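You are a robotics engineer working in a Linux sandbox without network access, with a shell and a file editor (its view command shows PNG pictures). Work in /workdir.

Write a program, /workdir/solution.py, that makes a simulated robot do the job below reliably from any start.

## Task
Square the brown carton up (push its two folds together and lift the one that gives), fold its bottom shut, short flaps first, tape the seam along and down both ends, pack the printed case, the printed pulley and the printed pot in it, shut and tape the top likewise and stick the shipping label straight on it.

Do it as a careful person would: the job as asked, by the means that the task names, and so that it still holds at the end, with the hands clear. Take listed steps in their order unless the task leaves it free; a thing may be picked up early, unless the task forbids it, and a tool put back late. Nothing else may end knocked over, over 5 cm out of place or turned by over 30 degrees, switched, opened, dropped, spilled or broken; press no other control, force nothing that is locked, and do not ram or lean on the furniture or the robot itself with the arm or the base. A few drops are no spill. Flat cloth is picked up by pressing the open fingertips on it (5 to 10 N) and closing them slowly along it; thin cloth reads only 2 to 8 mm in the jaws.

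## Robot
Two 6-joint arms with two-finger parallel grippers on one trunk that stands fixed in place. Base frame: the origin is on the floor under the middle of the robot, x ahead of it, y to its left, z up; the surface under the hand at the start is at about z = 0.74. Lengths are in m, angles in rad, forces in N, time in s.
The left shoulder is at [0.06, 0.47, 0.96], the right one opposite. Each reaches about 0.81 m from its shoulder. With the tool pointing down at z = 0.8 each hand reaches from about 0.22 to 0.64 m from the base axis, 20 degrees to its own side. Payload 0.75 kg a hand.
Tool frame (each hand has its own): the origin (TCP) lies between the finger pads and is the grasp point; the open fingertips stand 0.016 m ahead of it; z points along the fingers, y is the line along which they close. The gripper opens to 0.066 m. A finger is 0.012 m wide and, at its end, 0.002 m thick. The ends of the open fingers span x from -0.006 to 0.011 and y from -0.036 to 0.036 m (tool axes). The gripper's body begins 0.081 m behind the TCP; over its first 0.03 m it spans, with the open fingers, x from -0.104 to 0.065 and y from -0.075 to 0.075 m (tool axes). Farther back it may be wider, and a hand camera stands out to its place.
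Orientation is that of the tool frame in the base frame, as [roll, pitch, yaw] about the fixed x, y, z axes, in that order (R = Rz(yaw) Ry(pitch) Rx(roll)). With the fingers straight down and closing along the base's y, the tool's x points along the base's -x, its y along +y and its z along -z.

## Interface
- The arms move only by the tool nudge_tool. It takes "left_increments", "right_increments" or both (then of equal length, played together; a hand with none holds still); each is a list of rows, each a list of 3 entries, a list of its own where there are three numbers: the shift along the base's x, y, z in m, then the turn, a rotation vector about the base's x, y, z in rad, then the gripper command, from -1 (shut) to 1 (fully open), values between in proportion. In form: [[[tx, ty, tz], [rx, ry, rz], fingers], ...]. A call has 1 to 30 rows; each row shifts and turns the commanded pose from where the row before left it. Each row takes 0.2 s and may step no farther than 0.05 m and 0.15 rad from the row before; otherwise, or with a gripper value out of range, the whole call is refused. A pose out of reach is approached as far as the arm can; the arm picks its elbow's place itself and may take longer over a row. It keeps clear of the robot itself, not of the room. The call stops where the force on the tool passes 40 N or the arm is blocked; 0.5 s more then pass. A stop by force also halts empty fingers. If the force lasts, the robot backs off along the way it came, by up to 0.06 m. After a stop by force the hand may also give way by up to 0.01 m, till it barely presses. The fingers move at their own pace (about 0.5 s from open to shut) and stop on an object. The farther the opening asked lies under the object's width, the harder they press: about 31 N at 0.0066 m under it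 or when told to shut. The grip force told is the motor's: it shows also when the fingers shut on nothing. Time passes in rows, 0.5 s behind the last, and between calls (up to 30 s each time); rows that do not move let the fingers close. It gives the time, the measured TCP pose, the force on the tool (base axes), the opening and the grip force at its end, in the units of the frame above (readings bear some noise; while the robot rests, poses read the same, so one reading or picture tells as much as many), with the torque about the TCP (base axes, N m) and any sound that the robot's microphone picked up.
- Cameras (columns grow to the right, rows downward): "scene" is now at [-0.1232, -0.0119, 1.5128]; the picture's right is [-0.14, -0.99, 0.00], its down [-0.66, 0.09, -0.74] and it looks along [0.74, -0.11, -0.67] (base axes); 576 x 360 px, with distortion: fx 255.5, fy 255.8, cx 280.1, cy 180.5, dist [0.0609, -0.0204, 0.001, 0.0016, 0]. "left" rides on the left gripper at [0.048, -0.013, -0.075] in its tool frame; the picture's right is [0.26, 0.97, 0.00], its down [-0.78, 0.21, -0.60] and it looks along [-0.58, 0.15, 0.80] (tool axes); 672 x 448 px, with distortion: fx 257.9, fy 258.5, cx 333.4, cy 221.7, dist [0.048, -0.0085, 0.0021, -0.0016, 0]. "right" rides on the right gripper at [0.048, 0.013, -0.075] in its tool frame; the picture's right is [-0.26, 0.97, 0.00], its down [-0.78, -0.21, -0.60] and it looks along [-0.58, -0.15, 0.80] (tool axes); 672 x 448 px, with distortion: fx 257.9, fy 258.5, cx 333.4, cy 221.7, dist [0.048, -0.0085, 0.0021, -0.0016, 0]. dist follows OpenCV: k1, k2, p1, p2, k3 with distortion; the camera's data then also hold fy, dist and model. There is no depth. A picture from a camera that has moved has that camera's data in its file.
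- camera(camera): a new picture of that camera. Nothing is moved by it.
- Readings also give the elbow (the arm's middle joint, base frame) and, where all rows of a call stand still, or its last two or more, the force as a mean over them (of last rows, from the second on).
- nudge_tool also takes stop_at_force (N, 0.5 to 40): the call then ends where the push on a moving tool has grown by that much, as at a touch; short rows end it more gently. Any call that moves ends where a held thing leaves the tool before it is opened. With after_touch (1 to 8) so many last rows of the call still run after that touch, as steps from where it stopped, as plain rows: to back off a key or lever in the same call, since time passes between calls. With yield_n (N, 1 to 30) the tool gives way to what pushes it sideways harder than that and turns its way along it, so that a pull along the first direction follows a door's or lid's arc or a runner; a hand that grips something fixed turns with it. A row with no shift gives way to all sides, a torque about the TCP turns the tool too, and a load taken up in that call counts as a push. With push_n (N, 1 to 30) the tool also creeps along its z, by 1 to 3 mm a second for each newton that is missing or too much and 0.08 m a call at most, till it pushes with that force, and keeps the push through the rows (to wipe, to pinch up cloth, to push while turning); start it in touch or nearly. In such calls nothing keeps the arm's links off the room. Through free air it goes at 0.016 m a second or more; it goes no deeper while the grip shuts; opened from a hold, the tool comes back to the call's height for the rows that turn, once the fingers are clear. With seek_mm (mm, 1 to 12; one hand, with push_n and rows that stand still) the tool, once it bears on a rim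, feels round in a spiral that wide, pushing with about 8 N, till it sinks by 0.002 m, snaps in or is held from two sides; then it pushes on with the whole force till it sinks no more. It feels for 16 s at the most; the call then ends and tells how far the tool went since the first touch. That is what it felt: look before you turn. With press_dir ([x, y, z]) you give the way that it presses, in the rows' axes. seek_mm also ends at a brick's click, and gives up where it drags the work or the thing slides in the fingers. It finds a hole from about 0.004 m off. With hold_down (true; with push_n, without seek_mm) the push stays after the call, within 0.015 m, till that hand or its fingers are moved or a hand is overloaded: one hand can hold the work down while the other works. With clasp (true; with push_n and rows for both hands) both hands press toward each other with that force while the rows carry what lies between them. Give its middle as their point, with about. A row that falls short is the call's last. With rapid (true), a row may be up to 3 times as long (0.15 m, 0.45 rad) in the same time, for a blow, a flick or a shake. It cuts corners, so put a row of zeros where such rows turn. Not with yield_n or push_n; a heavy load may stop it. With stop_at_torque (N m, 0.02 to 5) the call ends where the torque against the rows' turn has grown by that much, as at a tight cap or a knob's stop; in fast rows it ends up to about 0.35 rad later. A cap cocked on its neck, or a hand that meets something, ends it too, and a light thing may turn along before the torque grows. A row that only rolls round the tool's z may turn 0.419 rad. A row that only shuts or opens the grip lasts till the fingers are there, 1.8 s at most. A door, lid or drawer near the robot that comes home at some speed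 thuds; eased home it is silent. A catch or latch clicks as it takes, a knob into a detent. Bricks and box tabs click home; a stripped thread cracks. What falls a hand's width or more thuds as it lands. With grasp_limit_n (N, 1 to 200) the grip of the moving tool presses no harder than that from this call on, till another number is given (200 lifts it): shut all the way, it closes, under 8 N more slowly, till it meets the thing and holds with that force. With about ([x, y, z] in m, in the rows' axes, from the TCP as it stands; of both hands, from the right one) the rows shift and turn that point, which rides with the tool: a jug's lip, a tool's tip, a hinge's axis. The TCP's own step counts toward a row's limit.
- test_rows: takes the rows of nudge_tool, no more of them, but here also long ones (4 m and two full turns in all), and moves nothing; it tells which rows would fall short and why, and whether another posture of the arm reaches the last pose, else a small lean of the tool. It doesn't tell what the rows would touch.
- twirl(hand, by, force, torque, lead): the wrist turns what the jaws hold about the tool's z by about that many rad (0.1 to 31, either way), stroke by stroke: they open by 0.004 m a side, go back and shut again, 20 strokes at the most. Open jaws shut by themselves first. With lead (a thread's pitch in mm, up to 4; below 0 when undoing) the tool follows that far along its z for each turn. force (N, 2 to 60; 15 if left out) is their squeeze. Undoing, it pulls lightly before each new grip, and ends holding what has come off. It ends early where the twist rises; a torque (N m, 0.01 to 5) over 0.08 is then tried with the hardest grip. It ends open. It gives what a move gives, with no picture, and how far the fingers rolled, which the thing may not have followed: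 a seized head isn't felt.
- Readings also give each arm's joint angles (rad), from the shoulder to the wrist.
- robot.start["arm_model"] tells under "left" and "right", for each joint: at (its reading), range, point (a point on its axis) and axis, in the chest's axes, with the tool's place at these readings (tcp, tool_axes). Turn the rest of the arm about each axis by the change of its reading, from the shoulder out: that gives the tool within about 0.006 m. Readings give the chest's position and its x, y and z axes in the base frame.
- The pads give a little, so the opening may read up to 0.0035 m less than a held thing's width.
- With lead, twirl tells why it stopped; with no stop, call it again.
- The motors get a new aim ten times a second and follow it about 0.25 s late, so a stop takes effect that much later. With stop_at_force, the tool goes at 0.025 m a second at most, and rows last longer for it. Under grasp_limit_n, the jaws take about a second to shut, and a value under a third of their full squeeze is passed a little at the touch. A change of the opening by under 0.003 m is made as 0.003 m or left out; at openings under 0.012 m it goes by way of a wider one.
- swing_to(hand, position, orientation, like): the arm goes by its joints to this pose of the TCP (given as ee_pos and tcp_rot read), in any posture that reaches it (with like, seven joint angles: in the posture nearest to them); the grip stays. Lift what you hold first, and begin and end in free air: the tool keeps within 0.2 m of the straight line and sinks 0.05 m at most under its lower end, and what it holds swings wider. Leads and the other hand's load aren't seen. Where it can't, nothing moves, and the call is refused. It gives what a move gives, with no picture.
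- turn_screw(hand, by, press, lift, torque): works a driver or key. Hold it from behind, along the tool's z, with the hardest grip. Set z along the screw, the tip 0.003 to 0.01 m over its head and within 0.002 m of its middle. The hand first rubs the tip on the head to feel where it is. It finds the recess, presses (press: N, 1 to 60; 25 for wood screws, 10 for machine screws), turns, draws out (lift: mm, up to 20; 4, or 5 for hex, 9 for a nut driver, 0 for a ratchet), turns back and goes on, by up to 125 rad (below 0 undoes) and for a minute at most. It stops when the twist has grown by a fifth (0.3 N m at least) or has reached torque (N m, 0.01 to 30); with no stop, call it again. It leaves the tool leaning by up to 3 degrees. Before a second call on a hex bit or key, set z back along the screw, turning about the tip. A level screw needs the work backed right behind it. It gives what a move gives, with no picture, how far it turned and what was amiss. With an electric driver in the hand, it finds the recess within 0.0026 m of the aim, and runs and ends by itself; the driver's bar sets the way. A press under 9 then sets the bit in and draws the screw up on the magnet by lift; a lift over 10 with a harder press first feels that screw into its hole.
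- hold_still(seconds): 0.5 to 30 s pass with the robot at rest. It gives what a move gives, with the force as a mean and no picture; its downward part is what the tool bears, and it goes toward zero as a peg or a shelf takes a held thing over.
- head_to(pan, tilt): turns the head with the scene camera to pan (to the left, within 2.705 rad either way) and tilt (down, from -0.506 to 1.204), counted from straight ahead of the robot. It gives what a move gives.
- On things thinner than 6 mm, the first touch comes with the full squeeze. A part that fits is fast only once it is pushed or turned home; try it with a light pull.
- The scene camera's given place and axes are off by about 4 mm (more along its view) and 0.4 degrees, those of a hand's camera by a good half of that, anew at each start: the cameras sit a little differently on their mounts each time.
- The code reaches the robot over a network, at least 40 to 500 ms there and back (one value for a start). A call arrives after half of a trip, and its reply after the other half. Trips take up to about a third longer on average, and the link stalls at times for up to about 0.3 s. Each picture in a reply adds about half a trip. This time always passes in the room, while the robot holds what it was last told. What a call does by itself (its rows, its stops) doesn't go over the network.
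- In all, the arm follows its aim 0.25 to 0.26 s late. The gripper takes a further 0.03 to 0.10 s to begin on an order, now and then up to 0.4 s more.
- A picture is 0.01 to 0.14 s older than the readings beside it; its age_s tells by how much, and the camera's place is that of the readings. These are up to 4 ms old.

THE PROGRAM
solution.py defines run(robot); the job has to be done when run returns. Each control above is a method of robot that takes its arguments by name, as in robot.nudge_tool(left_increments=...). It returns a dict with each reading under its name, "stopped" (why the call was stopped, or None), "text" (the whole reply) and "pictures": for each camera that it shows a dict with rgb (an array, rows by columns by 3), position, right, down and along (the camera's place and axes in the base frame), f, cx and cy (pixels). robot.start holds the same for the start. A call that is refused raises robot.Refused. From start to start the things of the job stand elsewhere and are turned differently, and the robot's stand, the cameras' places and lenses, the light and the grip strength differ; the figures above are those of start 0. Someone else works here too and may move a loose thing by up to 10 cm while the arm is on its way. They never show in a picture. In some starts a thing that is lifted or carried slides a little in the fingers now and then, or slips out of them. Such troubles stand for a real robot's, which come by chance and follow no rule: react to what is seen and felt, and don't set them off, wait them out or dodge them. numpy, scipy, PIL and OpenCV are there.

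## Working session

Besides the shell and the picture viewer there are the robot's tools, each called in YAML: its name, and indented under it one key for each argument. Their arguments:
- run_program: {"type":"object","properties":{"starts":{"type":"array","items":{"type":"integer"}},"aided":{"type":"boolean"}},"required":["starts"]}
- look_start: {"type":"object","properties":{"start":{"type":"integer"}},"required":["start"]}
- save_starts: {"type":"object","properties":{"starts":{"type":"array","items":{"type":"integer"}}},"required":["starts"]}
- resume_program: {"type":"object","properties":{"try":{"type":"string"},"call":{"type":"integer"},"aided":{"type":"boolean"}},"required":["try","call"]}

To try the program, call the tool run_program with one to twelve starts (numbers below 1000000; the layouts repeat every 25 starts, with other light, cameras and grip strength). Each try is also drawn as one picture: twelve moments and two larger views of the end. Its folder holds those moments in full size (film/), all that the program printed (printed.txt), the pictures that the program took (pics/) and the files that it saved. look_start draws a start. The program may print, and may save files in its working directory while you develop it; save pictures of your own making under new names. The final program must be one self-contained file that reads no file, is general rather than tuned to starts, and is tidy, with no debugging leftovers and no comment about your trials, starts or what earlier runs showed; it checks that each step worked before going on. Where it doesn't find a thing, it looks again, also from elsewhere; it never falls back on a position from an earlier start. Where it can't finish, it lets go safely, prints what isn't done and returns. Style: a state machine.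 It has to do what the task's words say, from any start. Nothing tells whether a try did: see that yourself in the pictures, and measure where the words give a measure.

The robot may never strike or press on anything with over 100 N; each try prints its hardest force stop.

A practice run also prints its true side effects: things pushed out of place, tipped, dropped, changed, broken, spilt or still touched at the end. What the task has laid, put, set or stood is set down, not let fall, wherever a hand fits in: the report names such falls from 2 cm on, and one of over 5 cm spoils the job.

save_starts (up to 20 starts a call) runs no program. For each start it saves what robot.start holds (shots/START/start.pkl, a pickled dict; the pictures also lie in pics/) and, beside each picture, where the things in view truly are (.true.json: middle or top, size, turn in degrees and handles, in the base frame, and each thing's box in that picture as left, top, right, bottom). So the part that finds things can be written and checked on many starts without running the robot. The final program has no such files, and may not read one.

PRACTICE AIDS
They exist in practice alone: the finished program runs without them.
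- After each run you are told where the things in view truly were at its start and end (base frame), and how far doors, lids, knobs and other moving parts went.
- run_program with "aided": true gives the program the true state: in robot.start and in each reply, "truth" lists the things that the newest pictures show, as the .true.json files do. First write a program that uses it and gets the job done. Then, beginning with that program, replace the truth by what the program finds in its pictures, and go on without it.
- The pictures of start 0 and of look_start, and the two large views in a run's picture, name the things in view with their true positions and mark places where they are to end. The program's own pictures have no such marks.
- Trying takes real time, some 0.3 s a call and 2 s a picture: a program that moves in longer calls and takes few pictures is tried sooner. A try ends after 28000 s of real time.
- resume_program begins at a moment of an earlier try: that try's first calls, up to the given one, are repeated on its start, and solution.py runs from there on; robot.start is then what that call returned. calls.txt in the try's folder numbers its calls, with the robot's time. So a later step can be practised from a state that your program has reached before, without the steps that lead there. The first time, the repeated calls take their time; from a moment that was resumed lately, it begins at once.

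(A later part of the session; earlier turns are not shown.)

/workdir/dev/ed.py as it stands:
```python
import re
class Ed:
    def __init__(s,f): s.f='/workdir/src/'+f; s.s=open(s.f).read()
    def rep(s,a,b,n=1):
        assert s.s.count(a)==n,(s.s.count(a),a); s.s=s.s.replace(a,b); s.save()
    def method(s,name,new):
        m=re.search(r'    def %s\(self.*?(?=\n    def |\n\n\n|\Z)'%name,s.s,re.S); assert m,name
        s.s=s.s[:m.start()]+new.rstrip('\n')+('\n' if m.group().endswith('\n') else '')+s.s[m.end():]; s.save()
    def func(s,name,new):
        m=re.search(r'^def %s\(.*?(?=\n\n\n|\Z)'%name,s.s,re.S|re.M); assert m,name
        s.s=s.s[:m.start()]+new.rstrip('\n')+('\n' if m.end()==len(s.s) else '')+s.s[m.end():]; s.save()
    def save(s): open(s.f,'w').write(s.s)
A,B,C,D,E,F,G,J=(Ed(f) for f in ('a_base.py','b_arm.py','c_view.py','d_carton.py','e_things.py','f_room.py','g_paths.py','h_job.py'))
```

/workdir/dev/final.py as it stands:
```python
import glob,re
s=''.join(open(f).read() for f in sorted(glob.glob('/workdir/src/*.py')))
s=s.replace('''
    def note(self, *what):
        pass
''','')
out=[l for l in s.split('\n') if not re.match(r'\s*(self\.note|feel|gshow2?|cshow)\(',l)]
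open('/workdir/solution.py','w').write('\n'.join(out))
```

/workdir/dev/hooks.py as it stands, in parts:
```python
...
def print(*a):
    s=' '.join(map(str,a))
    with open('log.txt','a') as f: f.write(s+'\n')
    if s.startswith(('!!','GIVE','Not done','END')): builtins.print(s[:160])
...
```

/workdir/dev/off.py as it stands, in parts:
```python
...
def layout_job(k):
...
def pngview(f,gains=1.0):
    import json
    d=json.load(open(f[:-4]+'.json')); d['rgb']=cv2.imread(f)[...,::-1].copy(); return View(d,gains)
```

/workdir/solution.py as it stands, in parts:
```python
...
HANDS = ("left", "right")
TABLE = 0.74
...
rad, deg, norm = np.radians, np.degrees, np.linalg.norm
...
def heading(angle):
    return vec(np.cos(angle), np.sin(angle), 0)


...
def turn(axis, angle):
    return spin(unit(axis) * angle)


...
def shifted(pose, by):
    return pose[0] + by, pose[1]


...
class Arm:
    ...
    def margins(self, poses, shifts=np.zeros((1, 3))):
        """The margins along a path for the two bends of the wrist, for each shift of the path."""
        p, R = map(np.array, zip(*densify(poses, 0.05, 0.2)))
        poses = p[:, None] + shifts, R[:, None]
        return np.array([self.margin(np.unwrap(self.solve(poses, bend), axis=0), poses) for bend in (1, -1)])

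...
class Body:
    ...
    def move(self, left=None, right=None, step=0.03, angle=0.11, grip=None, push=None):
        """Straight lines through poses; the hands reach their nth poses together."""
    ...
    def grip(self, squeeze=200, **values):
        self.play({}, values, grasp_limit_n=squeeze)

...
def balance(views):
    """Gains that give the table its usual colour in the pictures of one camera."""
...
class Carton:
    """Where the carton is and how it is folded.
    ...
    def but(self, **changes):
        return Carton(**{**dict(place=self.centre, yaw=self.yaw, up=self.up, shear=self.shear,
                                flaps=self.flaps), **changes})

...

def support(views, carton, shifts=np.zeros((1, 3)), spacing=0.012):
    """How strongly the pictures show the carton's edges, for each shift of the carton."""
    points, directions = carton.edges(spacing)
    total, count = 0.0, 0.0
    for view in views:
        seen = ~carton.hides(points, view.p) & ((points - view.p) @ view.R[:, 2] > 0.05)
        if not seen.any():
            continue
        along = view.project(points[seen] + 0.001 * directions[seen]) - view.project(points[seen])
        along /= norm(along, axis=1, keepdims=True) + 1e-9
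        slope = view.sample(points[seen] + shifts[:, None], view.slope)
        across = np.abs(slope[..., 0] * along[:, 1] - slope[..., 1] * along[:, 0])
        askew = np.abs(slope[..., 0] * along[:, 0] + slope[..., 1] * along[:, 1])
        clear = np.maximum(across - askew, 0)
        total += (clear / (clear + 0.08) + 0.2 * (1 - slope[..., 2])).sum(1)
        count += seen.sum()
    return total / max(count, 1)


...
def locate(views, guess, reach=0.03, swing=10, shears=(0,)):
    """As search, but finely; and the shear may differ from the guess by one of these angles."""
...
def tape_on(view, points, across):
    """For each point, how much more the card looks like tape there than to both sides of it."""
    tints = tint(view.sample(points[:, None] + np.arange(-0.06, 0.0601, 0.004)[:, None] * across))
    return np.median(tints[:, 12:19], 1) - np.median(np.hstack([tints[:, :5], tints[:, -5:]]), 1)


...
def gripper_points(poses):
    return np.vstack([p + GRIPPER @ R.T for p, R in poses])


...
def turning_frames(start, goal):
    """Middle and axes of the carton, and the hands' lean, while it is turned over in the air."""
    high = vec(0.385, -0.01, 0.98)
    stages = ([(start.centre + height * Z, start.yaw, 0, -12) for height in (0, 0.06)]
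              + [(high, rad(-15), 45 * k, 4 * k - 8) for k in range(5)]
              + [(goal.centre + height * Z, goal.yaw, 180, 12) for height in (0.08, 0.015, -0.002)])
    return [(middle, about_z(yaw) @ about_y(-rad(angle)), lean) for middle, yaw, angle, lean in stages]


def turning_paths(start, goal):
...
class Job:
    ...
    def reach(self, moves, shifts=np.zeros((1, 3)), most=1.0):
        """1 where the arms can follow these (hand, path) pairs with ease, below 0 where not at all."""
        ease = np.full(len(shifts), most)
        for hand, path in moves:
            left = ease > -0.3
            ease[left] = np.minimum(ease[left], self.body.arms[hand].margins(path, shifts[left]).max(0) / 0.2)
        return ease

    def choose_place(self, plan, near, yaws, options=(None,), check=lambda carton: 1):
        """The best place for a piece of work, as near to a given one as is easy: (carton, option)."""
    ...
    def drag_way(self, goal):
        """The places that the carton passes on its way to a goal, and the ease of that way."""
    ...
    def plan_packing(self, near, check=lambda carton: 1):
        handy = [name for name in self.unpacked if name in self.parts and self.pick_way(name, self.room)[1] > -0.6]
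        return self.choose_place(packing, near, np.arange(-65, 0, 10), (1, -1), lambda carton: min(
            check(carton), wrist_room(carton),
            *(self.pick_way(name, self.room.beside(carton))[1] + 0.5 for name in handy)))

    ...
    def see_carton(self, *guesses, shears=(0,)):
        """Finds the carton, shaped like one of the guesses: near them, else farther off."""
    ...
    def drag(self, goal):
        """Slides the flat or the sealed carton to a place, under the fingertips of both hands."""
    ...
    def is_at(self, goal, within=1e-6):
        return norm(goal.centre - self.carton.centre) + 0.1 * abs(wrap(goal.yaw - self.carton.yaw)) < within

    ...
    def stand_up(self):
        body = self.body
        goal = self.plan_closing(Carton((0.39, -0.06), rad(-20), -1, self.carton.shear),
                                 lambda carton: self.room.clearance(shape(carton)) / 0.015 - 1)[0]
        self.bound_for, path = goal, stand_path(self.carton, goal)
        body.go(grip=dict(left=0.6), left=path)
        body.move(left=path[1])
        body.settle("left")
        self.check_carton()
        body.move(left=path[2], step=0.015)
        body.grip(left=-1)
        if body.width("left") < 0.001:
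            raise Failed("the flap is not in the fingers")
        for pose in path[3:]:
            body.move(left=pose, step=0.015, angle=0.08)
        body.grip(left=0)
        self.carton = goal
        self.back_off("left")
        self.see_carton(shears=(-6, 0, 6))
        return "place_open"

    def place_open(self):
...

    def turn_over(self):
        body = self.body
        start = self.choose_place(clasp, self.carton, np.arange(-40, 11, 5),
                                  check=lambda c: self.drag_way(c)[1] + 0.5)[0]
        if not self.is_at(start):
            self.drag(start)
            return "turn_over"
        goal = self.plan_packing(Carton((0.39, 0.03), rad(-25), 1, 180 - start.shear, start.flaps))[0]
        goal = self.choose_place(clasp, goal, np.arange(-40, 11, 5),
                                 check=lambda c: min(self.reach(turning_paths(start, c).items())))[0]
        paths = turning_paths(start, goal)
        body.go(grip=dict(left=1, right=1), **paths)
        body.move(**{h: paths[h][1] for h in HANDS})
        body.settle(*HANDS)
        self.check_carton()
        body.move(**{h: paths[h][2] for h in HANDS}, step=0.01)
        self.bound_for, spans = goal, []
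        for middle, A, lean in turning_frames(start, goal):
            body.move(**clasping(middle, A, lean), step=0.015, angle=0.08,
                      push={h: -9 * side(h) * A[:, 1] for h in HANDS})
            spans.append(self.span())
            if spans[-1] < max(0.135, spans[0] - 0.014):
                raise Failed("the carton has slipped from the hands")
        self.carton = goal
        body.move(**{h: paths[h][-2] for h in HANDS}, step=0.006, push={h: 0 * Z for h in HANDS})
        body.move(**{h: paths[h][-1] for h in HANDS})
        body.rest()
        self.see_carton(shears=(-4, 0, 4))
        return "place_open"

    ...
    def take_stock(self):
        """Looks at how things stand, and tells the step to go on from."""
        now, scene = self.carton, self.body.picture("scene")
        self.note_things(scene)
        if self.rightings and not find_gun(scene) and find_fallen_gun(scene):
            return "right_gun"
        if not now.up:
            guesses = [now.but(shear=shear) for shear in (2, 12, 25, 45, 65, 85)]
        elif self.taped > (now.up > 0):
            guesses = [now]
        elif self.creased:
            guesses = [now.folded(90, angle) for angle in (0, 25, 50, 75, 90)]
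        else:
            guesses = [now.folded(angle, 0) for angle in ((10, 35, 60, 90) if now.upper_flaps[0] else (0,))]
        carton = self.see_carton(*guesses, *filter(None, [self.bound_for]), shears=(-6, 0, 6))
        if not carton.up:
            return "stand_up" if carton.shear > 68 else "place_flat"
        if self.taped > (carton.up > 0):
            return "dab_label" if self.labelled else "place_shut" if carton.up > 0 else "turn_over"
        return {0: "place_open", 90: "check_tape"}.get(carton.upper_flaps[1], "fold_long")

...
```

View /tmp/a.png

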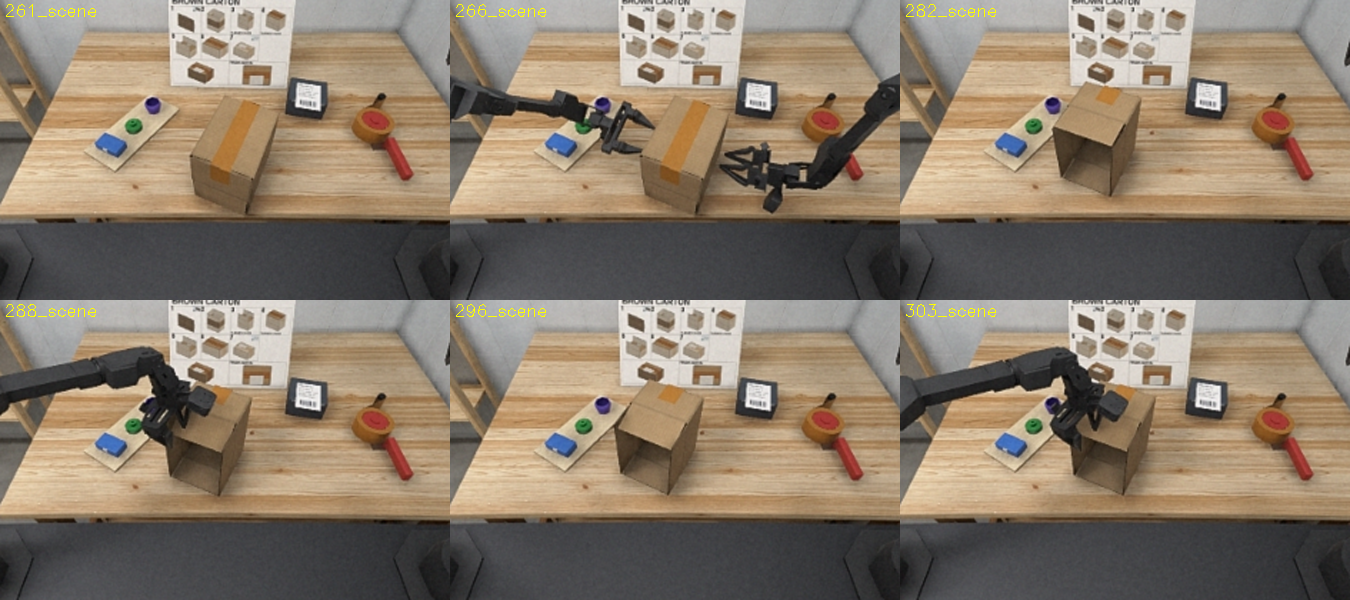

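View /tmp/b.png

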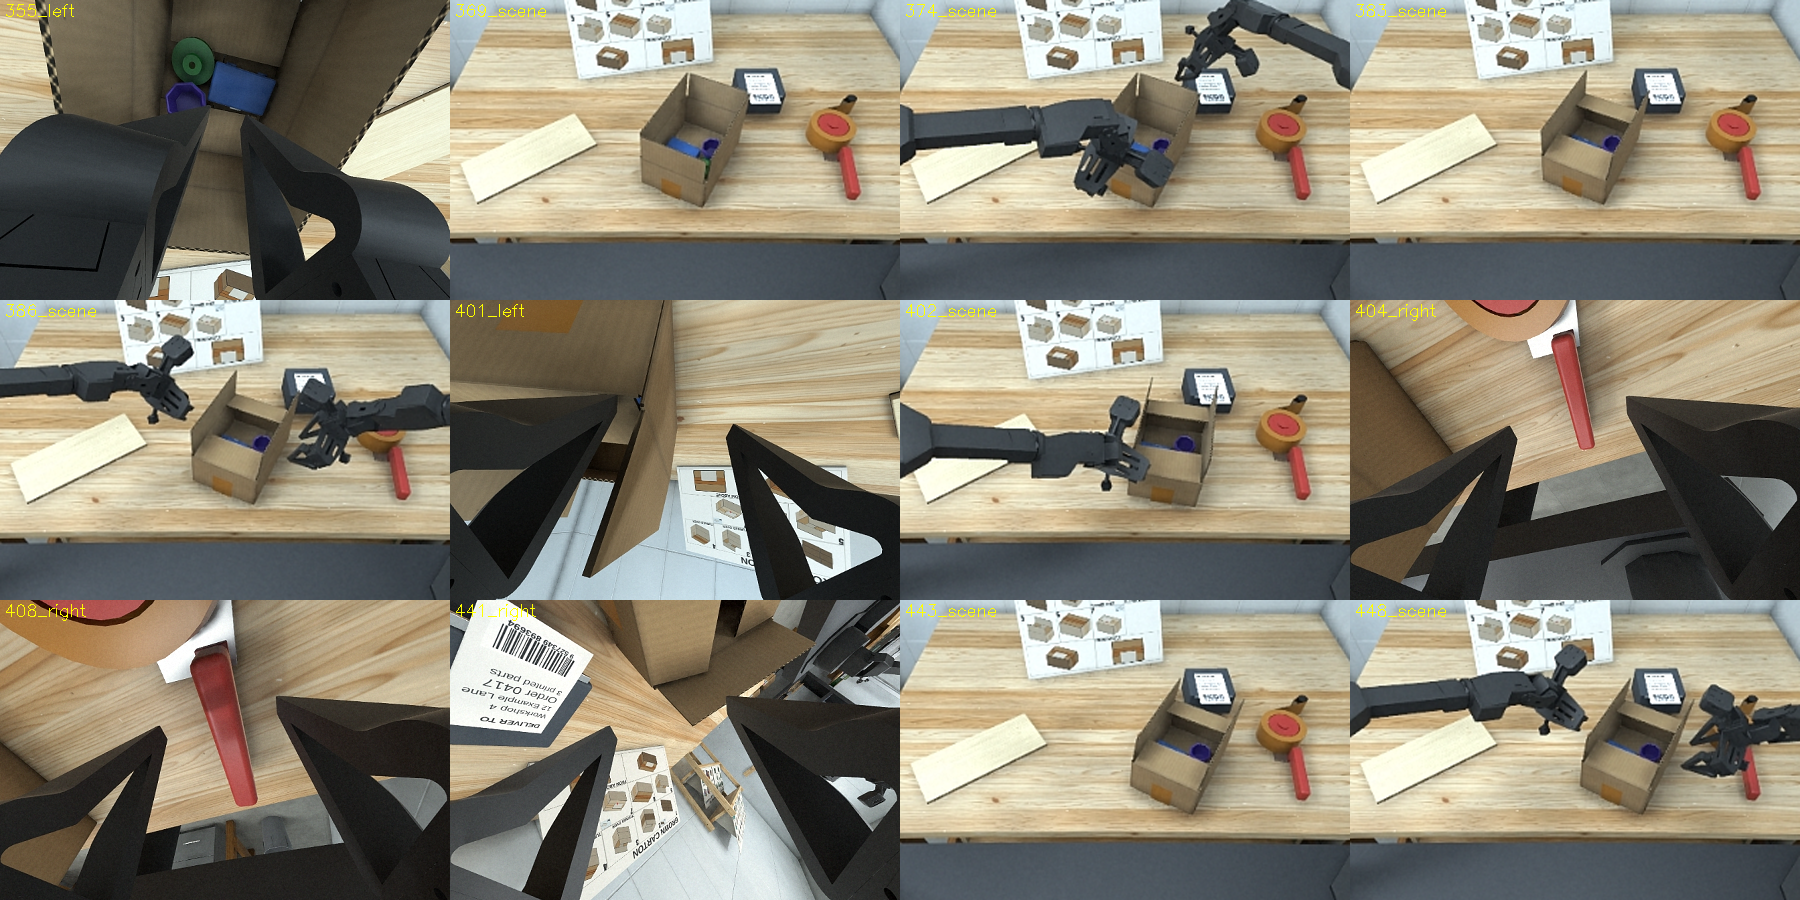

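```bash
cd /workdir && export OMP_NUM_THREADS=1; python3 dev/verify.py /tmp/v1.png runs/156_start{301,302,303,304,306}; python3 dev/verify.py /tmp/v2.png runs/156_start{307,308,309,310,323}; grep -n -B3 -A3 "^SLOTS" solution.py; sed -n '1220,1228p;1249,1263p;2056,2069p' solution.py; cat dev/build.sh; ls dev
```

```text
runs/156_start301 checks [249, 517] parts [303, 338, 360]
runs/156_start302 checks [247, 493] parts [294, 315, 339]
runs/156_start303 checks [258, 515, 651] parts [307, 329, 355]
runs/156_start304 checks [260, 555] parts [343, 366, 391]
runs/156_start306 checks [262, 514] parts [308, 329, 355]
runs/156_start307 checks [253, 497] parts [298, 319, 341]
runs/156_start308 checks [261, 520] parts [319, 342, 363]
runs/156_start309 checks [247, 498] parts [294, 318, 343]
runs/156_start310 checks [264, 536, 667] parts [317, 340, 366]
runs/156_start323 checks [258, 518] parts [305, 331, 356]
1243-GRASP_HEIGHT = {"case": 0.021, "pulley": 0.018, "pot": 0.028}
1244-GRASPED = {"case": (0.045, 0.056), "pulley": (0.044, 0.055), "pot": (0.002, 0.012)}
1245-# Places along and across the carton, near its middle, where the short flaps do not sweep.
1246:SLOTS = {"case": (0, 0.033), "pulley": (-0.028, -0.035), "pot": (0.028, -0.035)}
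1247-
1248-
1249-def packing_path(carton, name, sign, lean=28):
def holding(name, foot, way, lean, sign):
    """The left hand on a part whose foot is at a point. The pot is taken by its wall, to this side of it."""
    return tip_at(foot + GRASP_HEIGHT[name] * Z, tilted(way, lean), vec(0.004, 0.023 * sign * (name == "pot"), 0.006))


def picking_path(name, foot, way, lean, sign):
    return [holding(name, foot + height * Z - back * way, way, lean, sign)
            for height, back in ((0.19, 0.03), (0.09, 0.02), (0.04, 0.005), (0, 0))]

def packing_path(carton, name, sign, lean=28):
    """The gripper is too broad to go in upright: it leans, and sets the part down by the wall it points at."""
    along, across = SLOTS[name] * vec(1, sign)
    path = []
    for f, height, roll in ((0.2, 0.21, 16), (0.6, 0.17, 10), (1, 0.11, 0), (1, 0.015, 0)):
        p, R = holding(name, carton.foot + f * (along * carton.u + across * carton.n) + height * Z,
                       np.sign(across) * carton.n, lean, sign)
        path.append((p, turn(carton.n, -rad(roll)) @ R))
    return path


def wrist_room(carton):
    """Below 0 where the forearm lies so nearly along the carton that the wrist's motor is too broad for it."""
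    return (deg(carton.yaw - bearing(from_shoulder("left", carton.centre - 0.064 * carton.n))) - 25) / 7

    def put_part(self):
        body, name = self.body, self.carries
        path = packing_path(self.see_carton(), name, self.slot_side)
        body.go(left=path)
        body.settle("left")
        self.check_carton()
        body.move(left=path[1:], step=0.015)
        if body.lag("left")[2] > 0.018:         # the wrist may have come down on a flap's edge
            path = packing_path(self.carton, name, self.slot_side, 23)
            body.move(left=path[-2:], step=0.015)
        body.grip(left=-0.4 if name == "pot" else 1)
        self.carries = None
        body.move(left=path[-2::-1], step=0.02)
        return "check_part"
#!/bin/bash
cd /workdir; cat src/*.py dev/hooks.py "$@" > solution.py; python3 -m py_compile solution.py
L.pkl
an1.py
an2.py
an3.py
an4.py
an5.py
an6.py
an7.py
an8.py
build.sh
crop.py
dry.py
ed.py
final.py
final_v1.py
final_v2.py
final_v3.py
final_v4.py
final_v5.py
fs.py
geo.py
gunhold.py
hooks.py
kin.py
lay.py
lg.sh
lib0.py
lt.sh
mont.py
off.py
plans.py
resurvey.py
resurvey2.py
seq.sh
st.py
tail.sh
tapes.sh
tp.py
vcat.py
verify.py
vis0.py
wallpics.py
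walls.py
wb.py
xlib.py
```

View /tmp/v1.png

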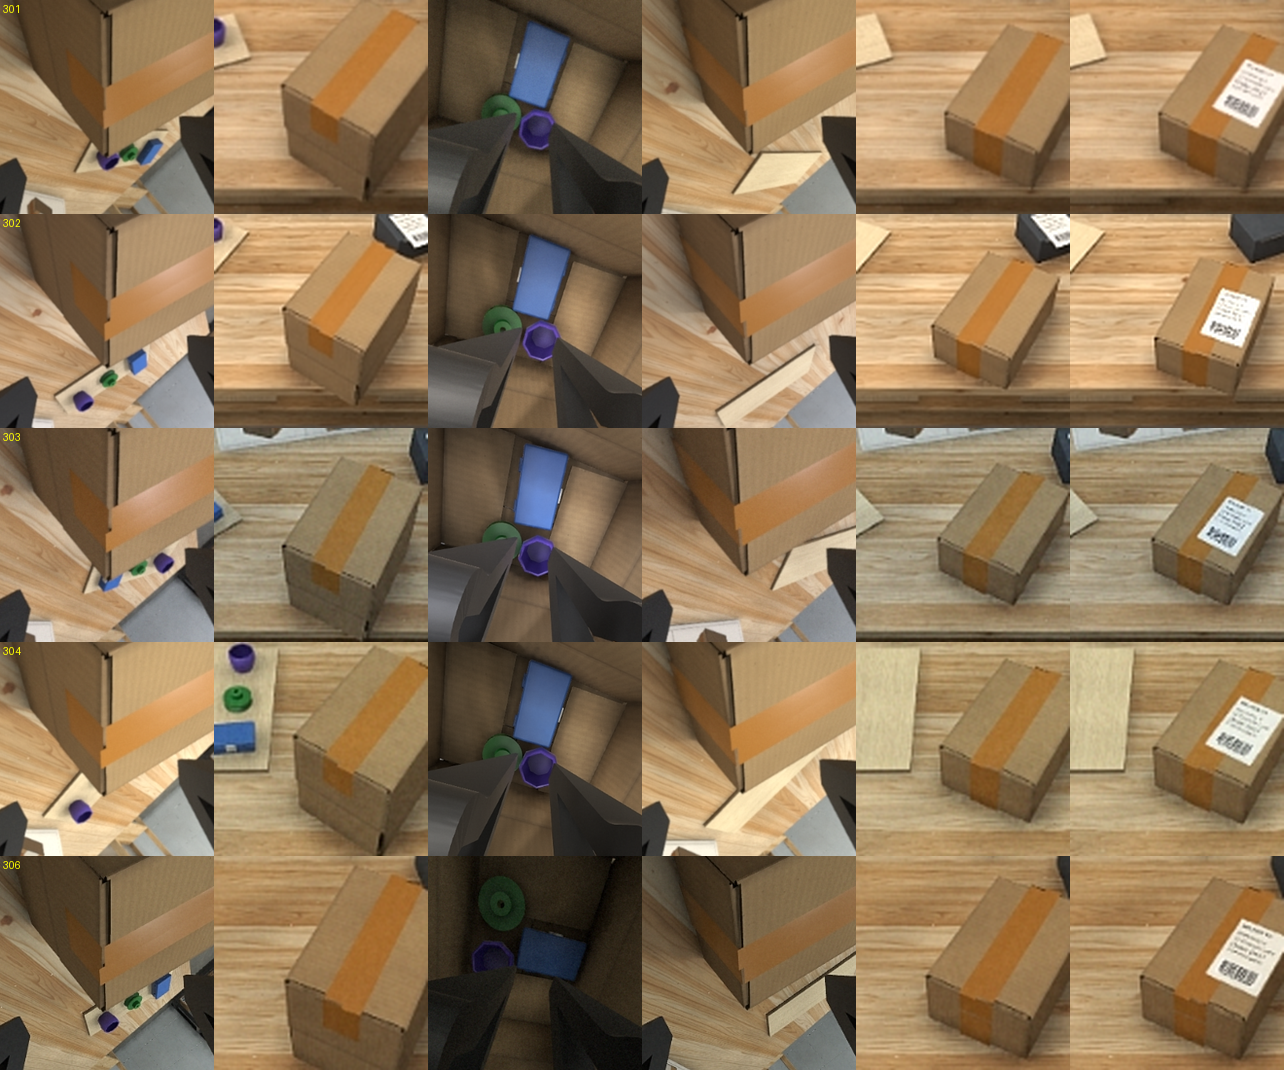

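View /tmp/v2.png

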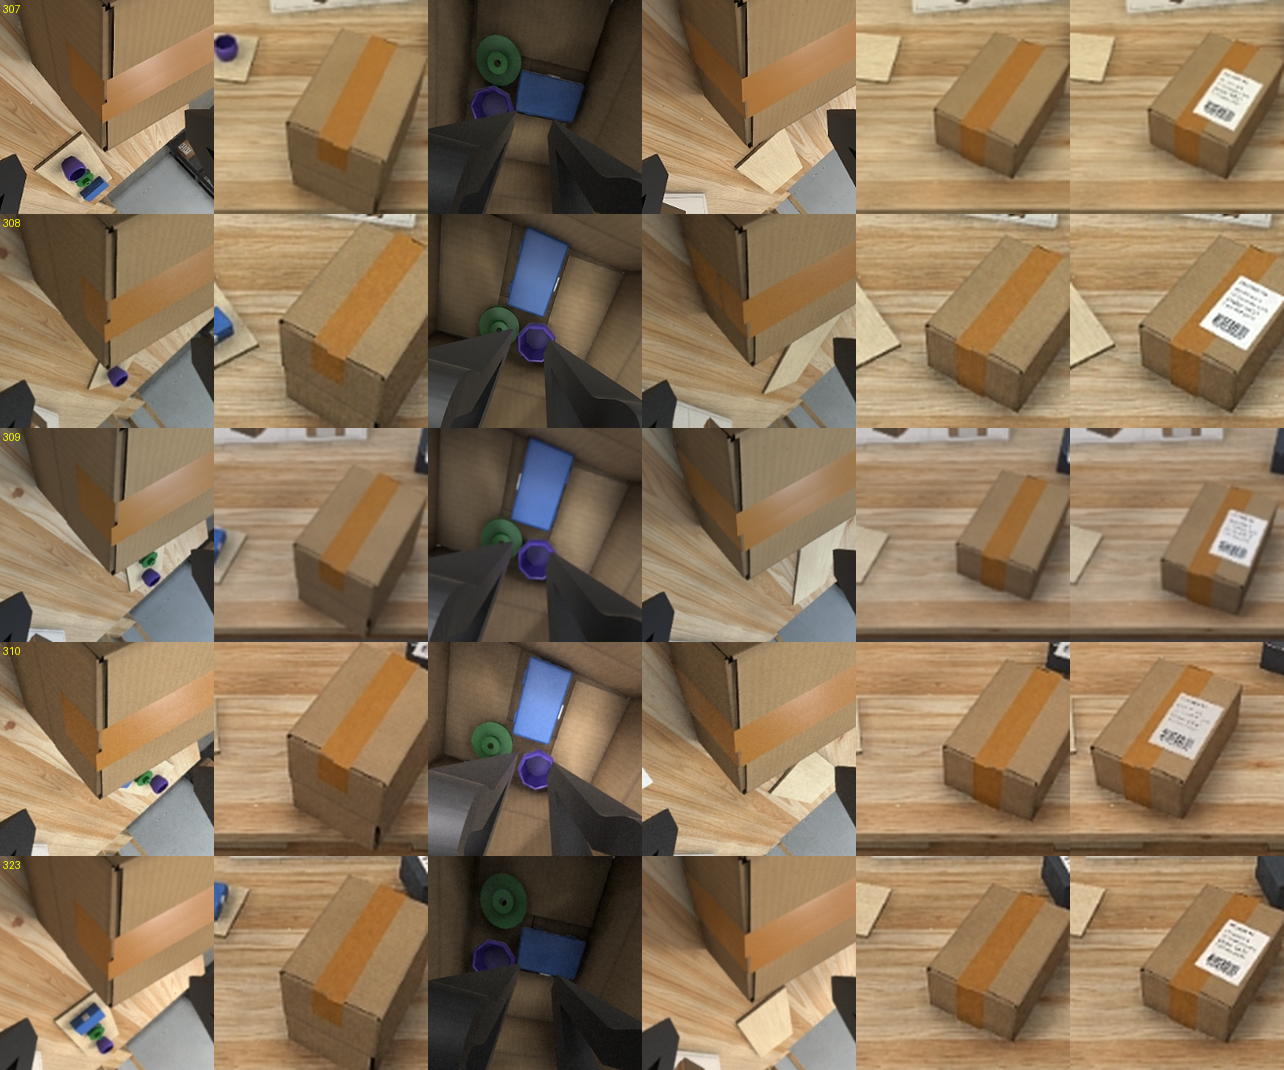

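```bash
cd /workdir && cat dev/hooks.py | head -90; grep -n "bound_for" src/*.py; grep -n -A4 "^def clasp(" src/*.py; grep -n -A6 "^def gripper_points" src/*.py; grep -n -A8 "def reach" src/h_job.py; sed -n '215,232p' solution.py
```

```text
# ======== development hooks (not part of the final program)
import pickle, os, time
from PIL import Image
np.set_printoptions(precision=3, suppress=True, linewidth=200)
class Spy:
    def __init__(s, robot, n=0):
        s.r=robot; s.start=robot.start; s.n=n; s.Refused=robot.Refused; s.T={}; s.seen=set(); s.last=robot.start; s.note(robot.start)
    def note(s,r):
        for t in r.get('truth',[]) or []: s.T[t['name'].replace('brown carton ','')]=t
        if r.get('truth') is not None: s.seen={t['name'].replace('brown carton ','') for t in r['truth']}
        if 'left_ee_pos' in r: s.last=r
    def __getattr__(s,name):
        f=getattr(s.r,name)
        def call(**k):
            try: r=f(**k)
            except s.Refused as e: print('  REFUSED',name,e); raise
            s.n+=1; s.note(r)
            for l in r['text'].split('\n'):
                if name!='camera' and l and not l.startswith(('heard: rip','left_','right_','time_s','chest','head pan','left joints','right joints','stops so far')): print(f'  #{s.n}>>',l[:200])
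            if name=='camera':
                c=k['camera']; p=r['pictures'][c]; f_=f'{s.n:03d}_{c[0]}'
                Image.fromarray(p['rgb']).save(f_+'.png')
                pickle.dump(dict(pic=p,truth=r.get('truth'),T=s.T,r={k:v for k,v in s.last.items() if k not in('pictures','truth','text','arm_model')}),open(f_+'.pkl','wb'))
            return r
        return call
def true_carton(T,seen=None):
    """centre, R, shear"""
    S={k:v for k,v in T.items() if seen is None or k in seen}
    th=S['left wall']['now'] if 'left wall' in S else 180-S['back wall']['now'] if 'back wall' in S else S['right wall']['now'] if 'right wall' in S else 90
    e=vec(np.cos(rad(th)),0,np.sin(rad(th))); P=[];Q=[];D=[];E=[]; f=-0.075*e
    M={'front':(f,0.0505,-X),'back':(f+0.15*e,0.0505,X),'left':(f+0.075*e-0.11*X,0.0465,e),'right':(f+0.075*e+0.11*X,0.0465,-e)}
    for s_,(p,hv,ax) in M.items():
        for n,sg in (('bottom',-1),('top',1)):
            t=S.get(f'{s_} {n} flap')
            if t: P.append(p+sg*hv*Y); Q.append(t['pivot']); D.append(-sg*ax); E.append(t['axis'])
    if len(P)<2: return None
    for n in ('left wall','back wall'):
        if n in S: D.append(-Y); E.append(S[n]['axis'])
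    P,Q,D,E=map(np.array,(P,Q,D,E))
    R=Rotation.align_vectors(np.vstack([Q-Q.mean(0),0.05*E]),np.vstack([P-P.mean(0),0.05*D]))[0].as_matrix()
    return Q.mean(0)-R@P.mean(0),R,th
def mm(v): return (1e3*np.asarray(v)).round().astype(int)
START=int(os.getcwd().split('start')[-1].split('_')[0]) if 'start' in os.getcwd() else -1
def fmt(x):
    if isinstance(x,(float,np.floating)): return f'{x:.3g}'
    if isinstance(x,np.ndarray): return str(mm(x))
    if isinstance(x,dict) and 'centre' in x: return f"T{mm(x['centre'])}y{x['yaw']:.0f}t{x['tilt']}"
    if isinstance(x,Carton): return f'C{mm(x.centre)[:2]}y{deg(x.yaw):.0f}s{x.shear:.0f}'
    return str(x)
def truth_line(j):
    r=j.body.robot; t=true_carton(r.T,r.seen)
    if not t: return ''
    c,R,th=t; o=f' T:{mm(c)} y{deg(bearing(R[:,0])):.0f} s{th:.0f} u_z{R[2,0]:.2f} v_z{R[2,1]:.2f}'
    for n in ('bottom','top'):
        a=[r.T[k]['now'] if k in r.seen else None for k in [f'{s} {n} flap' for s in('left','right','front','back')]]
        if any(x and abs(x)>4 for x in a): o+=' '+n[0].upper()+'/'.join('?' if x is None else f'{x:.0f}' for x in a)
    return o
def note(j,*what):
    b=j.body; print(f'#{b.robot.n}',*map(fmt,what),truth_line(j) if what[-1] is not None else '')
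Job.note=note
def feel(j,tag,hs=HANDS):
    b=j.body; j.note(tag,*[f'{h[0]}:lag{mm(b.lag(h))} F{b.force(h).round().astype(int)}' for h in hs])
_picture=Body.picture
def picture(b,camera):
    v=_picture(b,camera); f=f'{b.robot.n:03d}_{camera[0]}.pkl'; d=pickle.load(open(f,'rb')); d['pose']=v.p,v.R; d['gains']=b.gains.get(camera,1.0); pickle.dump(d,open(f,'wb')); return v
Body.picture=picture
def checkpoint(j,state):
    r=j.body.robot; j.body.robot=None; pickle.dump((state,r.n,r.T,dump(j)),open(f'ck_{r.n}.pkl','wb')); j.body.robot=r; print(f'== #{r.n} t={r.last["time_s"]:.0f} {state}')
def dump(o):
    if type(o).__name__=='View': return ('obj','View',{k:v for k,v in o.__dict__.items() if k in('p','R','focal','centre','raw')})
    if type(o).__name__ in ('Job','Body','Arm','Room','Carton','View','Hold'): return ('obj',type(o).__name__,dump(o.__dict__))
    if isinstance(o,dict): return {k:dump(v) for k,v in o.items() if k not in('truth','arm_model')}
    if isinstance(o,(list,tuple)): return type(o)(dump(v) for v in o)
    return o
def undump(o):
    if isinstance(o,tuple) and len(o)==3 and isinstance(o[0],str) and o[0]=='obj':
        x=object.__new__(globals()[o[1]]); x.__dict__.update(undump(o[2])); return x
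    if isinstance(o,dict): return {k:undump(v) for k,v in o.items()}
    if isinstance(o,(list,tuple)): return type(o)(undump(v) for v in o)
    return o
def begin(robot,resume=None):
    spy=Spy(robot); j=Job(spy); state='survey'
    if resume:
        state,spy.n,T,d=pickle.load(open(f'/workdir/runs/{resume[0]}/ck_{resume[1]}.pkl','rb')); spy.T={**T,**spy.T}
        old=undump(d)
        for h,a in old.body.arms.items():
            for k,v in j.body.arms[h].__dict__.items():
                if k not in a.__dict__ or (k=='load' and not isinstance(a.load,tuple)): setattr(a,k,v)
        if old.carton: old.carton=old.carton.but()
src/h_job.py:30:        self.bound_for = None           # where the carton was last to go
src/h_job.py:206:        self.carton, self.last_look, self.bound_for = carton, views[0], None
src/h_job.py:315:        self.bound_for, path = goal, stand_path(self.carton, goal)
src/h_job.py:660:        self.bound_for, spans = goal, []
src/h_job.py:938:        carton = self.see_carton(*guesses, *filter(None, [self.bound_for]), shears=(-6, 0, 6))
src/g_paths.py:372:def clasp(carton, _):
src/g_paths.py-373-    paths = turning_paths(carton, carton)
src/g_paths.py-374-    return shape(carton), [(h, paths[h][:4] if carton.up < 0 else paths[h][-5:]) for h in HANDS]
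src/g_paths.py-375-
src/g_paths.py-376-
src/f_room.py:51:def gripper_points(poses):
src/f_room.py-52-    return np.vstack([p + GRIPPER @ R.T for p, R in poses])
99:    def reach(self, moves, shifts=np.zeros((1, 3)), most=1.0):
100-        """1 where the arms can follow these (hand, path) pairs with ease, below 0 where not at all."""
101-        ease = np.full(len(shifts), most)
102-        for hand, path in moves:
103-            left = ease > -0.3
104-            ease[left] = np.minimum(ease[left], self.body.arms[hand].margins(path, shifts[left]).max(0) / 0.2)
105-        return ease
106-
107-    def choose_place(self, plan, near, yaws, options=(None,), check=lambda carton: 1):
    def __init__(self, robot):
        self.robot = robot
        chest = np.array(robot.start["chest position"], float)
        self.arms = {h: Arm(h, robot.start["arm_model"][h], chest) for h in HANDS}
        self.heard = []
        self.gains = {}                             # colour balance of each camera
        self.head = None                            # corrected pose of the head's camera
        self.take(robot.start)
        for arm in self.arms.values():
            arm.goal, arm.sent = arm.q, arm.pose(arm.q)

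    def take(self, reply):
        self.reply = {k: v for k, v in reply.items() if k != "pictures"}
        for h, arm in self.arms.items():
            arm.q = np.array(reply[h + "_joint angles"])[Arm.JOINTS] * arm.signs + arm.offset
        for line in reply["text"].splitlines():
            if line.startswith("heard:"):
                self.heard += [word.strip() for word in line[6:].split(",")]
```

```bash
cd /workdir && python3 - <<'EOF'
exec(open('/workdir/dev/ed.py').read())
D.rep('''        return Carton(**{**dict(place=self.centre, yaw=self.yaw, up=self.up, shear=self.shear,
                                flaps=self.flaps), **changes})''','''        return type(self)(**{**dict(place=self.centre, yaw=self.yaw, up=self.up, shear=self.shear,
                                    flaps=self.flaps), **changes})''')
D.rep('''def support(views''','''class Upended(Carton):
    """The carton on one of its short walls. `up` tells how it stands after a further quarter turn."""

    def __init__(self, place, yaw, up, shear=90, flaps=((0, 0), (0, 0))):
        super().__init__(place, yaw, up, shear, flaps)
        self.u, self.v, self.rise = -Z, up * self.u, self.w
        self.centre = self.foot + (self.LENGTH / 2 + self.BOARD) * Z
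        self.top = 2 * self.centre[2] - TABLE


def upended(carton):
    """The two ways that a carton may come to stand if it swivels between the hands."""
    return [Upended(carton.centre, carton.yaw, up, 90, carton.flaps) for up in (1, -1)]


def support(views''')
G.rep('''    stages = ([(start.centre + height * Z, start.yaw, 0, -12) for height in (0, 0.06)]
              + [(high, rad(-15), 45 * k, 4 * k - 8) for k in range(5)]
''','''    first, lean, heights = (2, 0, (0.015, 0.06)) if isinstance(start, Upended) else (0, -12, (0, 0.06))
    stages = ([(start.centre + height * Z, start.yaw, 45 * first, lean) for height in heights]
              + [(high, rad(-15), 45 * k, 4 * k - 8) for k in range(first, 5)]
''')
s=J.s; a=s.index('    def turn_over(self):'); b=s.index('        paths = turning_paths(start, goal)\n',a)
print(s[a:b]); 
J.rep(s[a:b],'''    def turn_over(self):
        start = self.choose_place(clasp, self.carton, np.arange(-40, 11, 5),
                                  check=lambda c: self.drag_way(c)[1] + 0.5)[0]
        if not self.is_at(start):
            self.drag(start)
            return "turn_over"
        goal = self.plan_packing(Carton((0.39, 0.03), rad(-25), 1, 180 - start.shear, start.flaps))[0]
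        return self.turn_carton(start, goal)

    def right_carton(self):
        start = self.carton
        return self.turn_carton(start, Carton((0.39, -0.02), rad(-20), start.up, 90, start.flaps))

    def turn_carton(self, start, goal):
        """Turns the carton between both hands and sets it down near a goal; tells the step that then follows."""
        body = self.body
        goal = self.choose_place(clasp, goal, np.arange(-40, 11, 5),
                                 check=lambda c: min(self.reach(turning_paths(start, c).items())))[0]
''')
J.rep('''        self.see_carton(shears=(-4, 0, 4))
''','''        carton = self.see_carton(goal, *upended(goal), shears=(-4, 0, 4))
''')
s=J.s; a=s.index('        carton = self.see_carton(goal, *upended(goal)'); b=s.index('        return "place_open"\n',a)
J.rep(s[a:b]+'        return "place_open"\n', s[a:b]+'        return "right_carton" if isinstance(carton, Upended) else "place_open" if carton.up > 0 else "turn_over"\n')
J.rep('''        elif self.taped > (now.up > 0):
            guesses = [now]
''','''        elif self.taped > (now.up > 0) or isinstance(now, Upended):
            guesses = [now]
''')
J.rep('''        carton = self.see_carton(*guesses, *filter(None, [self.bound_for]), shears=(-6, 0, 6))
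''','''        if self.bound_for:
            guesses += [self.bound_for] + upended(self.bound_for) * bool(self.taped)
        carton = self.see_carton(*guesses, shears=(-6, 0, 6))
        if isinstance(carton, Upended):
            return "right_carton"
''')
J.rep('''        body.grip(left=-0.4 if name == "pot" else 1)
''','''        if name == "pot":       # it is the tallest part: slid up to the pulley, it leaves the far flap room to bend
            body.move(left=shifted(path[-1], -0.006 * self.carton.u))
        body.grip(left=-0.4 if name == "pot" else 1)
''')
EOF
python3 dev/final.py; diff dev/final_v5.py solution.py | grep -c .; sed -n 90,130p dev/hooks.py
cat > /tmp/t.py <<'EOF'
exec(open('/workdir/dev/off.py').read())
import re
j=layout_job(0)
for up in (1,-1):
  for place,yaw in (((0.44,0.04),-25),((0.36,0.03),-25),((0.42,-0.05),-10),((0.48,0.05),-35)):
    s=Upended(place,rad(yaw),up,90,((90,90),(0,0))); j.carton=s
    try:
        g=j.choose_place(clasp,Carton((0.39,-0.02),rad(-20),up,90,s.flaps),np.arange(-40,11,5),check=lambda c:min(j.reach(turning_paths(s,c).items())))[0]
        P=turning_paths(s,g); print(up,place,yaw,g.centre,deg(g.yaw),j.reach(P.items()),[round(gripper_points(P[h][:4])[:,2].min()-TABLE,3) for h in HANDS])
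    except Failed as e:
        P=turning_paths(s,Carton((0.39,-0.02),rad(-20),up,90,s.flaps)); print(up,place,yaw,e,[j.body.arms[h].margins(P[h]).ravel() for h in HANDS])
v=pngview('/workdir/runs/156_start300/pics/282_scene.png'); balance([v])
g=Carton((0.39,0.03),rad(-25),1,90,((90,90),(0,0)))
for c in [g]+upended(g):
    for r,sw in ((0.035,10),(0.14,40)):
        f,st=locate([v],c,r,sw); print(type(c).__name__,c.up,f.centre,round(deg(f.yaw)),round(st,2))
EOF
OMP_NUM_THREADS=1 python3 /tmp/t.py
```

```text
    def turn_over(self):
        body = self.body
        start = self.choose_place(clasp, self.carton, np.arange(-40, 11, 5),
                                  check=lambda c: self.drag_way(c)[1] + 0.5)[0]
        self.note("goal", start)
        if not self.is_at(start):
            self.drag(start)
            return "turn_over"
        goal = self.plan_packing(Carton((0.39, 0.03), rad(-25), 1, 180 - start.shear, start.flaps))[0]
        goal = self.choose_place(clasp, goal, np.arange(-40, 11, 5),
                                 check=lambda c: min(self.reach(turning_paths(start, c).items())))[0]
        self.note("goal", goal)

62
        if old.carton: old.carton=old.carton.but()
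        old.body.robot=spy; j.body.__dict__.update(old.body.__dict__); old.body=j.body; j.__dict__.update(old.__dict__)
        if j.last_look is None:
            n=max(int(f[:-6]) for f in os.listdir(f'/workdir/runs/{resume[0]}') if f.endswith('_s.pkl') and int(f[:-6])<=resume[1])
            j.last_look=View(pickle.load(open(f'/workdir/runs/{resume[0]}/{n:03d}_s.pkl','rb'))['pic']); j.last_look.p,j.last_look.R=j.body.head
        j.last_look.develop(j.body.gains['scene'])
    return j,state
def steps(j,state,until=None,limit=3):
    count={}; fails=0
    while state and state!=until:
        count[state]=count.get(state,0)+1
        if count[state]>(3 if state=="take_gun" and j.taped==0 else 5 if state=="take_gun" else 9) or fails>limit: print('GIVE UP',state); return None
        try: state=getattr(j,state)()
        except (Failed,j.body.robot.Refused) as e:
            print('!! FAILED',j.body.robot.n,state,e); fails+=1; state='recover'
        checkpoint(j,state)
    return state
_take=Body.take
def take(b,reply):
    _take(b,reply)
    with open('log.pkl','ab') as f:
        for h,a in b.arms.items():
            if a.sent is not None and not reply.get('stopped'): pickle.dump((h,a.sent,a.q-a.offset,reply[h+'_ft_force'],reply[h+'_moment'],a.way),f)
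Body.take=take

def true_gun(j):
    G=j.body.robot.T['red tape gun']; c=vec(*G['centre']); d=vec(*G['handles'][0])-c
    gy=-j.body.where('right')[1][:,1]
    R1=Rotation.align_vectors([unit(d),0.01*gy],[unit([-0.094,-0.016,0]),0.01*Y])[0].as_matrix()
    C=[turn(d,a)@R1 for a in rad(np.arange(-20,20,0.5))]
    k=np.argmin([abs(deg(np.arccos(R[2,2]))-G['tilt'])+0.03*abs(i*0.5-20) for i,R in enumerate(C)])
    return c,C[k]
def gshow(j,tag,snap=True):
    b=j.body; r=b.robot
    if snap: b.picture('scene')
    o=f'#{r.n} {tag}'; tc=true_carton(r.T,r.seen); p,R=b.where('right'); K=j.carton
    m=p+R@j.hold.roller-K.lid; g0=b.goal('right'); g=g0[0]+g0[1]@j.hold.roller-K.lid; B=np.array([-K.u,K.n,Z])
    if snap: o+=f' goal{mm(B@g)} read{mm(B@m)}'
    if tc and 'red tape gun' in r.seen:
        c,Rc,th=tc; u=unit(Rc[:,0]*LEVEL); u=u*np.sign(u@K.u); n=np.cross(Z,u); g,G=true_gun(j); x=g+G@ROLLER-c-0.054*Z; gi=G.T@R[:,2]
        o+=f" true{mm([-x@u,x@n,x[2]])} lean{deg(np.arctan2(G[:,0]@u,-G[2,0])):.0f} side{deg(np.arcsin(G[2,2])):.0f} yaw{deg(np.arcsin(G[:,2]@u)):.0f} piv{deg(np.arctan2(gi[0],-gi[2])):.0f}"+(f" C{mm(B@(c-K.centre))[:2]}y{deg(wrap(bearing(u)-K.yaw)):.0f}" if snap else '')
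1 (0.44, 0.04) -25 [ 0.39 -0.02  0.79] -10.0 [0.3] [np.float64(0.052), np.float64(0.05)]
1 (0.36, 0.03) -25 [ 0.39 -0.02  0.79] -10.0 [1.] [np.float64(0.052), np.float64(0.05)]
1 (0.42, -0.05) -10 [ 0.39 -0.02  0.79] -10.0 [1.] [np.float64(0.052), np.float64(0.05)]
1 (0.48, 0.05) -35 there is no place for the carton within reach [array([-0.5, -0.5]), array([-1.86,  0.47])]
-1 (0.44, 0.04) -25 [ 0.38 -0.03  0.87] -20.0 [0.3] [np.float64(0.052), np.float64(0.05)]
-1 (0.36, 0.03) -25 [ 0.38 -0.03  0.87] -20.0 [1.] [np.float64(0.052), np.float64(0.05)]
-1 (0.42, -0.05) -10 [ 0.38 -0.03  0.87] -20.0 [1.] [np.float64(0.052), np.float64(0.05)]
-1 (0.48, 0.05) -35 there is no place for the carton within reach [array([-0.5, -0.5]), array([-2.07,  0.47])]
Carton 1 [0.43 0.05 0.79] -17 0.3
Carton 1 [0.45 0.04 0.79] -22 0.38
Upended 1 [0.38 0.06 0.85] -24 0.53
Upended 1 [0.38 0.06 0.85] -24 0.53
Upended -1 [0.43 0.02 0.85] -30 0.39
Upended -1 [0.44 0.03 0.85] -23 0.54
```

```bash
cd /workdir && sed -n '/^def amber/,/^def find_seam/p' solution.py && python3 - <<'EOF'
exec(open('/workdir/dev/ed.py').read())
J.rep('''        start = self.carton
        return self.turn_carton(start, Carton((0.39, -0.02), rad(-20), start.up, 90, start.flaps))
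''','''        """An upended carton has the same outline either way round; the tape tells whether its bottom faces the robot."""
        now, ahead = self.carton, heading(self.carton.yaw)
        middle = now.centre + (Carton.FLAP - Carton.BOARD) / 2 * now.v
        seam = middle - 0.09 * ahead + np.outer(np.linspace(-0.06, 0.08, 15), Z)
        up = 1 if np.median(tape_on(self.last_look, seam, now.n)) > 0.07 else -1
        start = self.see_carton(now.but(place=middle + up * now.up * (now.centre - middle), up=up))
        return self.turn_carton(start, Carton((0.39, -0.02), rad(-20), up, 90, start.flaps))
''')
EOF
cat > /tmp/t.py <<'EOF'
exec(open('/workdir/dev/off.py').read())
v=pngview('/workdir/runs/156_start300/pics/282_scene.png'); balance([v])
now=locate([v],Upended((0.39,0.03),rad(-25),1,90,((90,90),(0,0))),0.035,10)[0]
middle=now.centre+0.036*now.v; seam=middle-0.09*heading(now.yaw)+np.outer(np.linspace(-0.06,0.08,15),Z); print(tape_on(v,seam,now.n))
c,s=locate([v],now.but(place=middle-(now.centre-middle),up=-1),0.035,10); print(c.centre,deg(c.yaw),s)
# false positives on normal post-turn pictures
for run in sorted(glob.glob('/workdir/runs/15[56]_*')):
    fs=sorted(glob.glob(run+'/pics/*.png')); N=[(int(os.path.basename(f)[:3]),f) for f in fs]
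    sc=[(n,f) for n,f in N if 'scene' in f]
    cand=[b for a,b in zip(sc,sc[1:]) if b[0]-a[0]==16 and a[0]>200 and not any(a[0]<n<b[0] for n,_ in N)]
    if not cand: print(run[-12:],'none'); continue
    v=pngview(cand[0][1]); balance([v]); g,s=locate([v],Carton((0.39,0.03),rad(-25),1,90,((90,90),(0,0))),0.1,25,(-4,0,4))
    print(run[-12:],cand[0][0],g.centre[:2],round(deg(g.yaw)),round(s,2),[round(locate([v],c,0.14,40)[1],2) for c in upended(g)],flush=True)
EOF
OMP_NUM_THREADS=1 timeout 200 python3 /tmp/t.py
```

```text
def amber(rgb):
    """1 for tape, 0 for card and for whatever is pale or dark."""
    return np.clip((tint(rgb) - 0.38) / 0.15, 0, 1) * (rgb[..., 1] > 0.4 * rgb[..., 0]) * (rgb[..., 0] > 36)


def tape_on(view, points, across):
    """For each point, how much more the card looks like tape there than to both sides of it."""
    tints = tint(view.sample(points[:, None] + np.arange(-0.06, 0.0601, 0.004)[:, None] * across))
    return np.median(tints[:, 12:19], 1) - np.median(np.hstack([tints[:, :5], tints[:, -5:]]), 1)


def find_seam(view, carton):
[ 0.01  0.01 -0.   -0.01 -0.02 -0.03 -0.04 -0.01 -0.01 -0.01 -0.01 -0.02 -0.05 -0.    0.02]
[0.44 0.03 0.85] -23.318741132826073 0.5334027030418055
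155_start262 287 [ 0.38 -0.  ] -25 0.6 [np.float64(0.37), np.float64(0.4)]
155_start263 273 [ 0.36 -0.01] -25 0.55 [np.float64(0.37), np.float64(0.35)]
155_start264 285 [ 0.38 -0.03] -14 0.57 [np.float64(0.38), np.float64(0.39)]
155_start265 289 [0.46 0.05] -15 0.59 [np.float64(0.36), np.float64(0.38)]
155_start266 353 [ 0.43 -0.01] -22 0.51 [np.float64(0.39), np.float64(0.37)]
155_start267 287 [0.39 0.05] -24 0.55 [np.float64(0.33), np.float64(0.33)]
155_start268 283 [0.38 0.08] -24 0.54 [np.float64(0.43), np.float64(0.34)]
155_start269 336 [0.36 0.08] -24 0.56 [np.float64(0.41), np.float64(0.35)]
155_start270 270 [0.39 0.05] -23 0.56 [np.float64(0.3), np.float64(0.34)]
155_start271 269 [0.37 0.03] -24 0.56 [np.float64(0.36), np.float64(0.36)]
155_start280 670 [ 0.37 -0.06] -25 0.42 [np.float64(0.36), np.float64(0.39)]
155_start286 291 [0.36 0.  ] -26 0.6 [np.float64(0.37), np.float64(0.39)]
156_start300 282 [0.45 0.04] -23 0.38 [np.float64(0.52), np.float64(0.53)]
156_start301 282 [0.4  0.05] -26 0.56 [np.float64(0.35), np.float64(0.36)]
156_start302 271 [0.4  0.07] -20 0.56 [np.float64(0.35), np.float64(0.35)]
156_start303 282 [0.36 0.02] -27 0.55 [np.float64(0.37), np.float64(0.36)]
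156_start304 306 [ 0.35 -0.07] -27 0.53 [np.float64(0.35), np.float64(0.37)]
156_start306 286 [0.37 0.06] -26 0.56 [np.float64(0.41), np.float64(0.35)]
156_start307 276 [0.37 0.08] -24 0.53 [np.float64(0.38), np.float64(0.33)]
156_start308 284 [ 0.38 -0.05] -25 0.53 [np.float64(0.35), np.float64(0.36)]
156_start309 271 [0.41 0.06] -26 0.49 [np.float64(0.33), np.float64(0.36)]
156_start310 286 [ 0.4  -0.01] -26 0.54 [np.float64(0.31), np.float64(0.35)]
156_start322 276 [0.38 0.02] -11 0.57 [np.float64(0.37), np.float64(0.39)]
156_start323 281 [0.37 0.09] -24 0.58 [np.float64(0.39), np.float64(0.35)]
```

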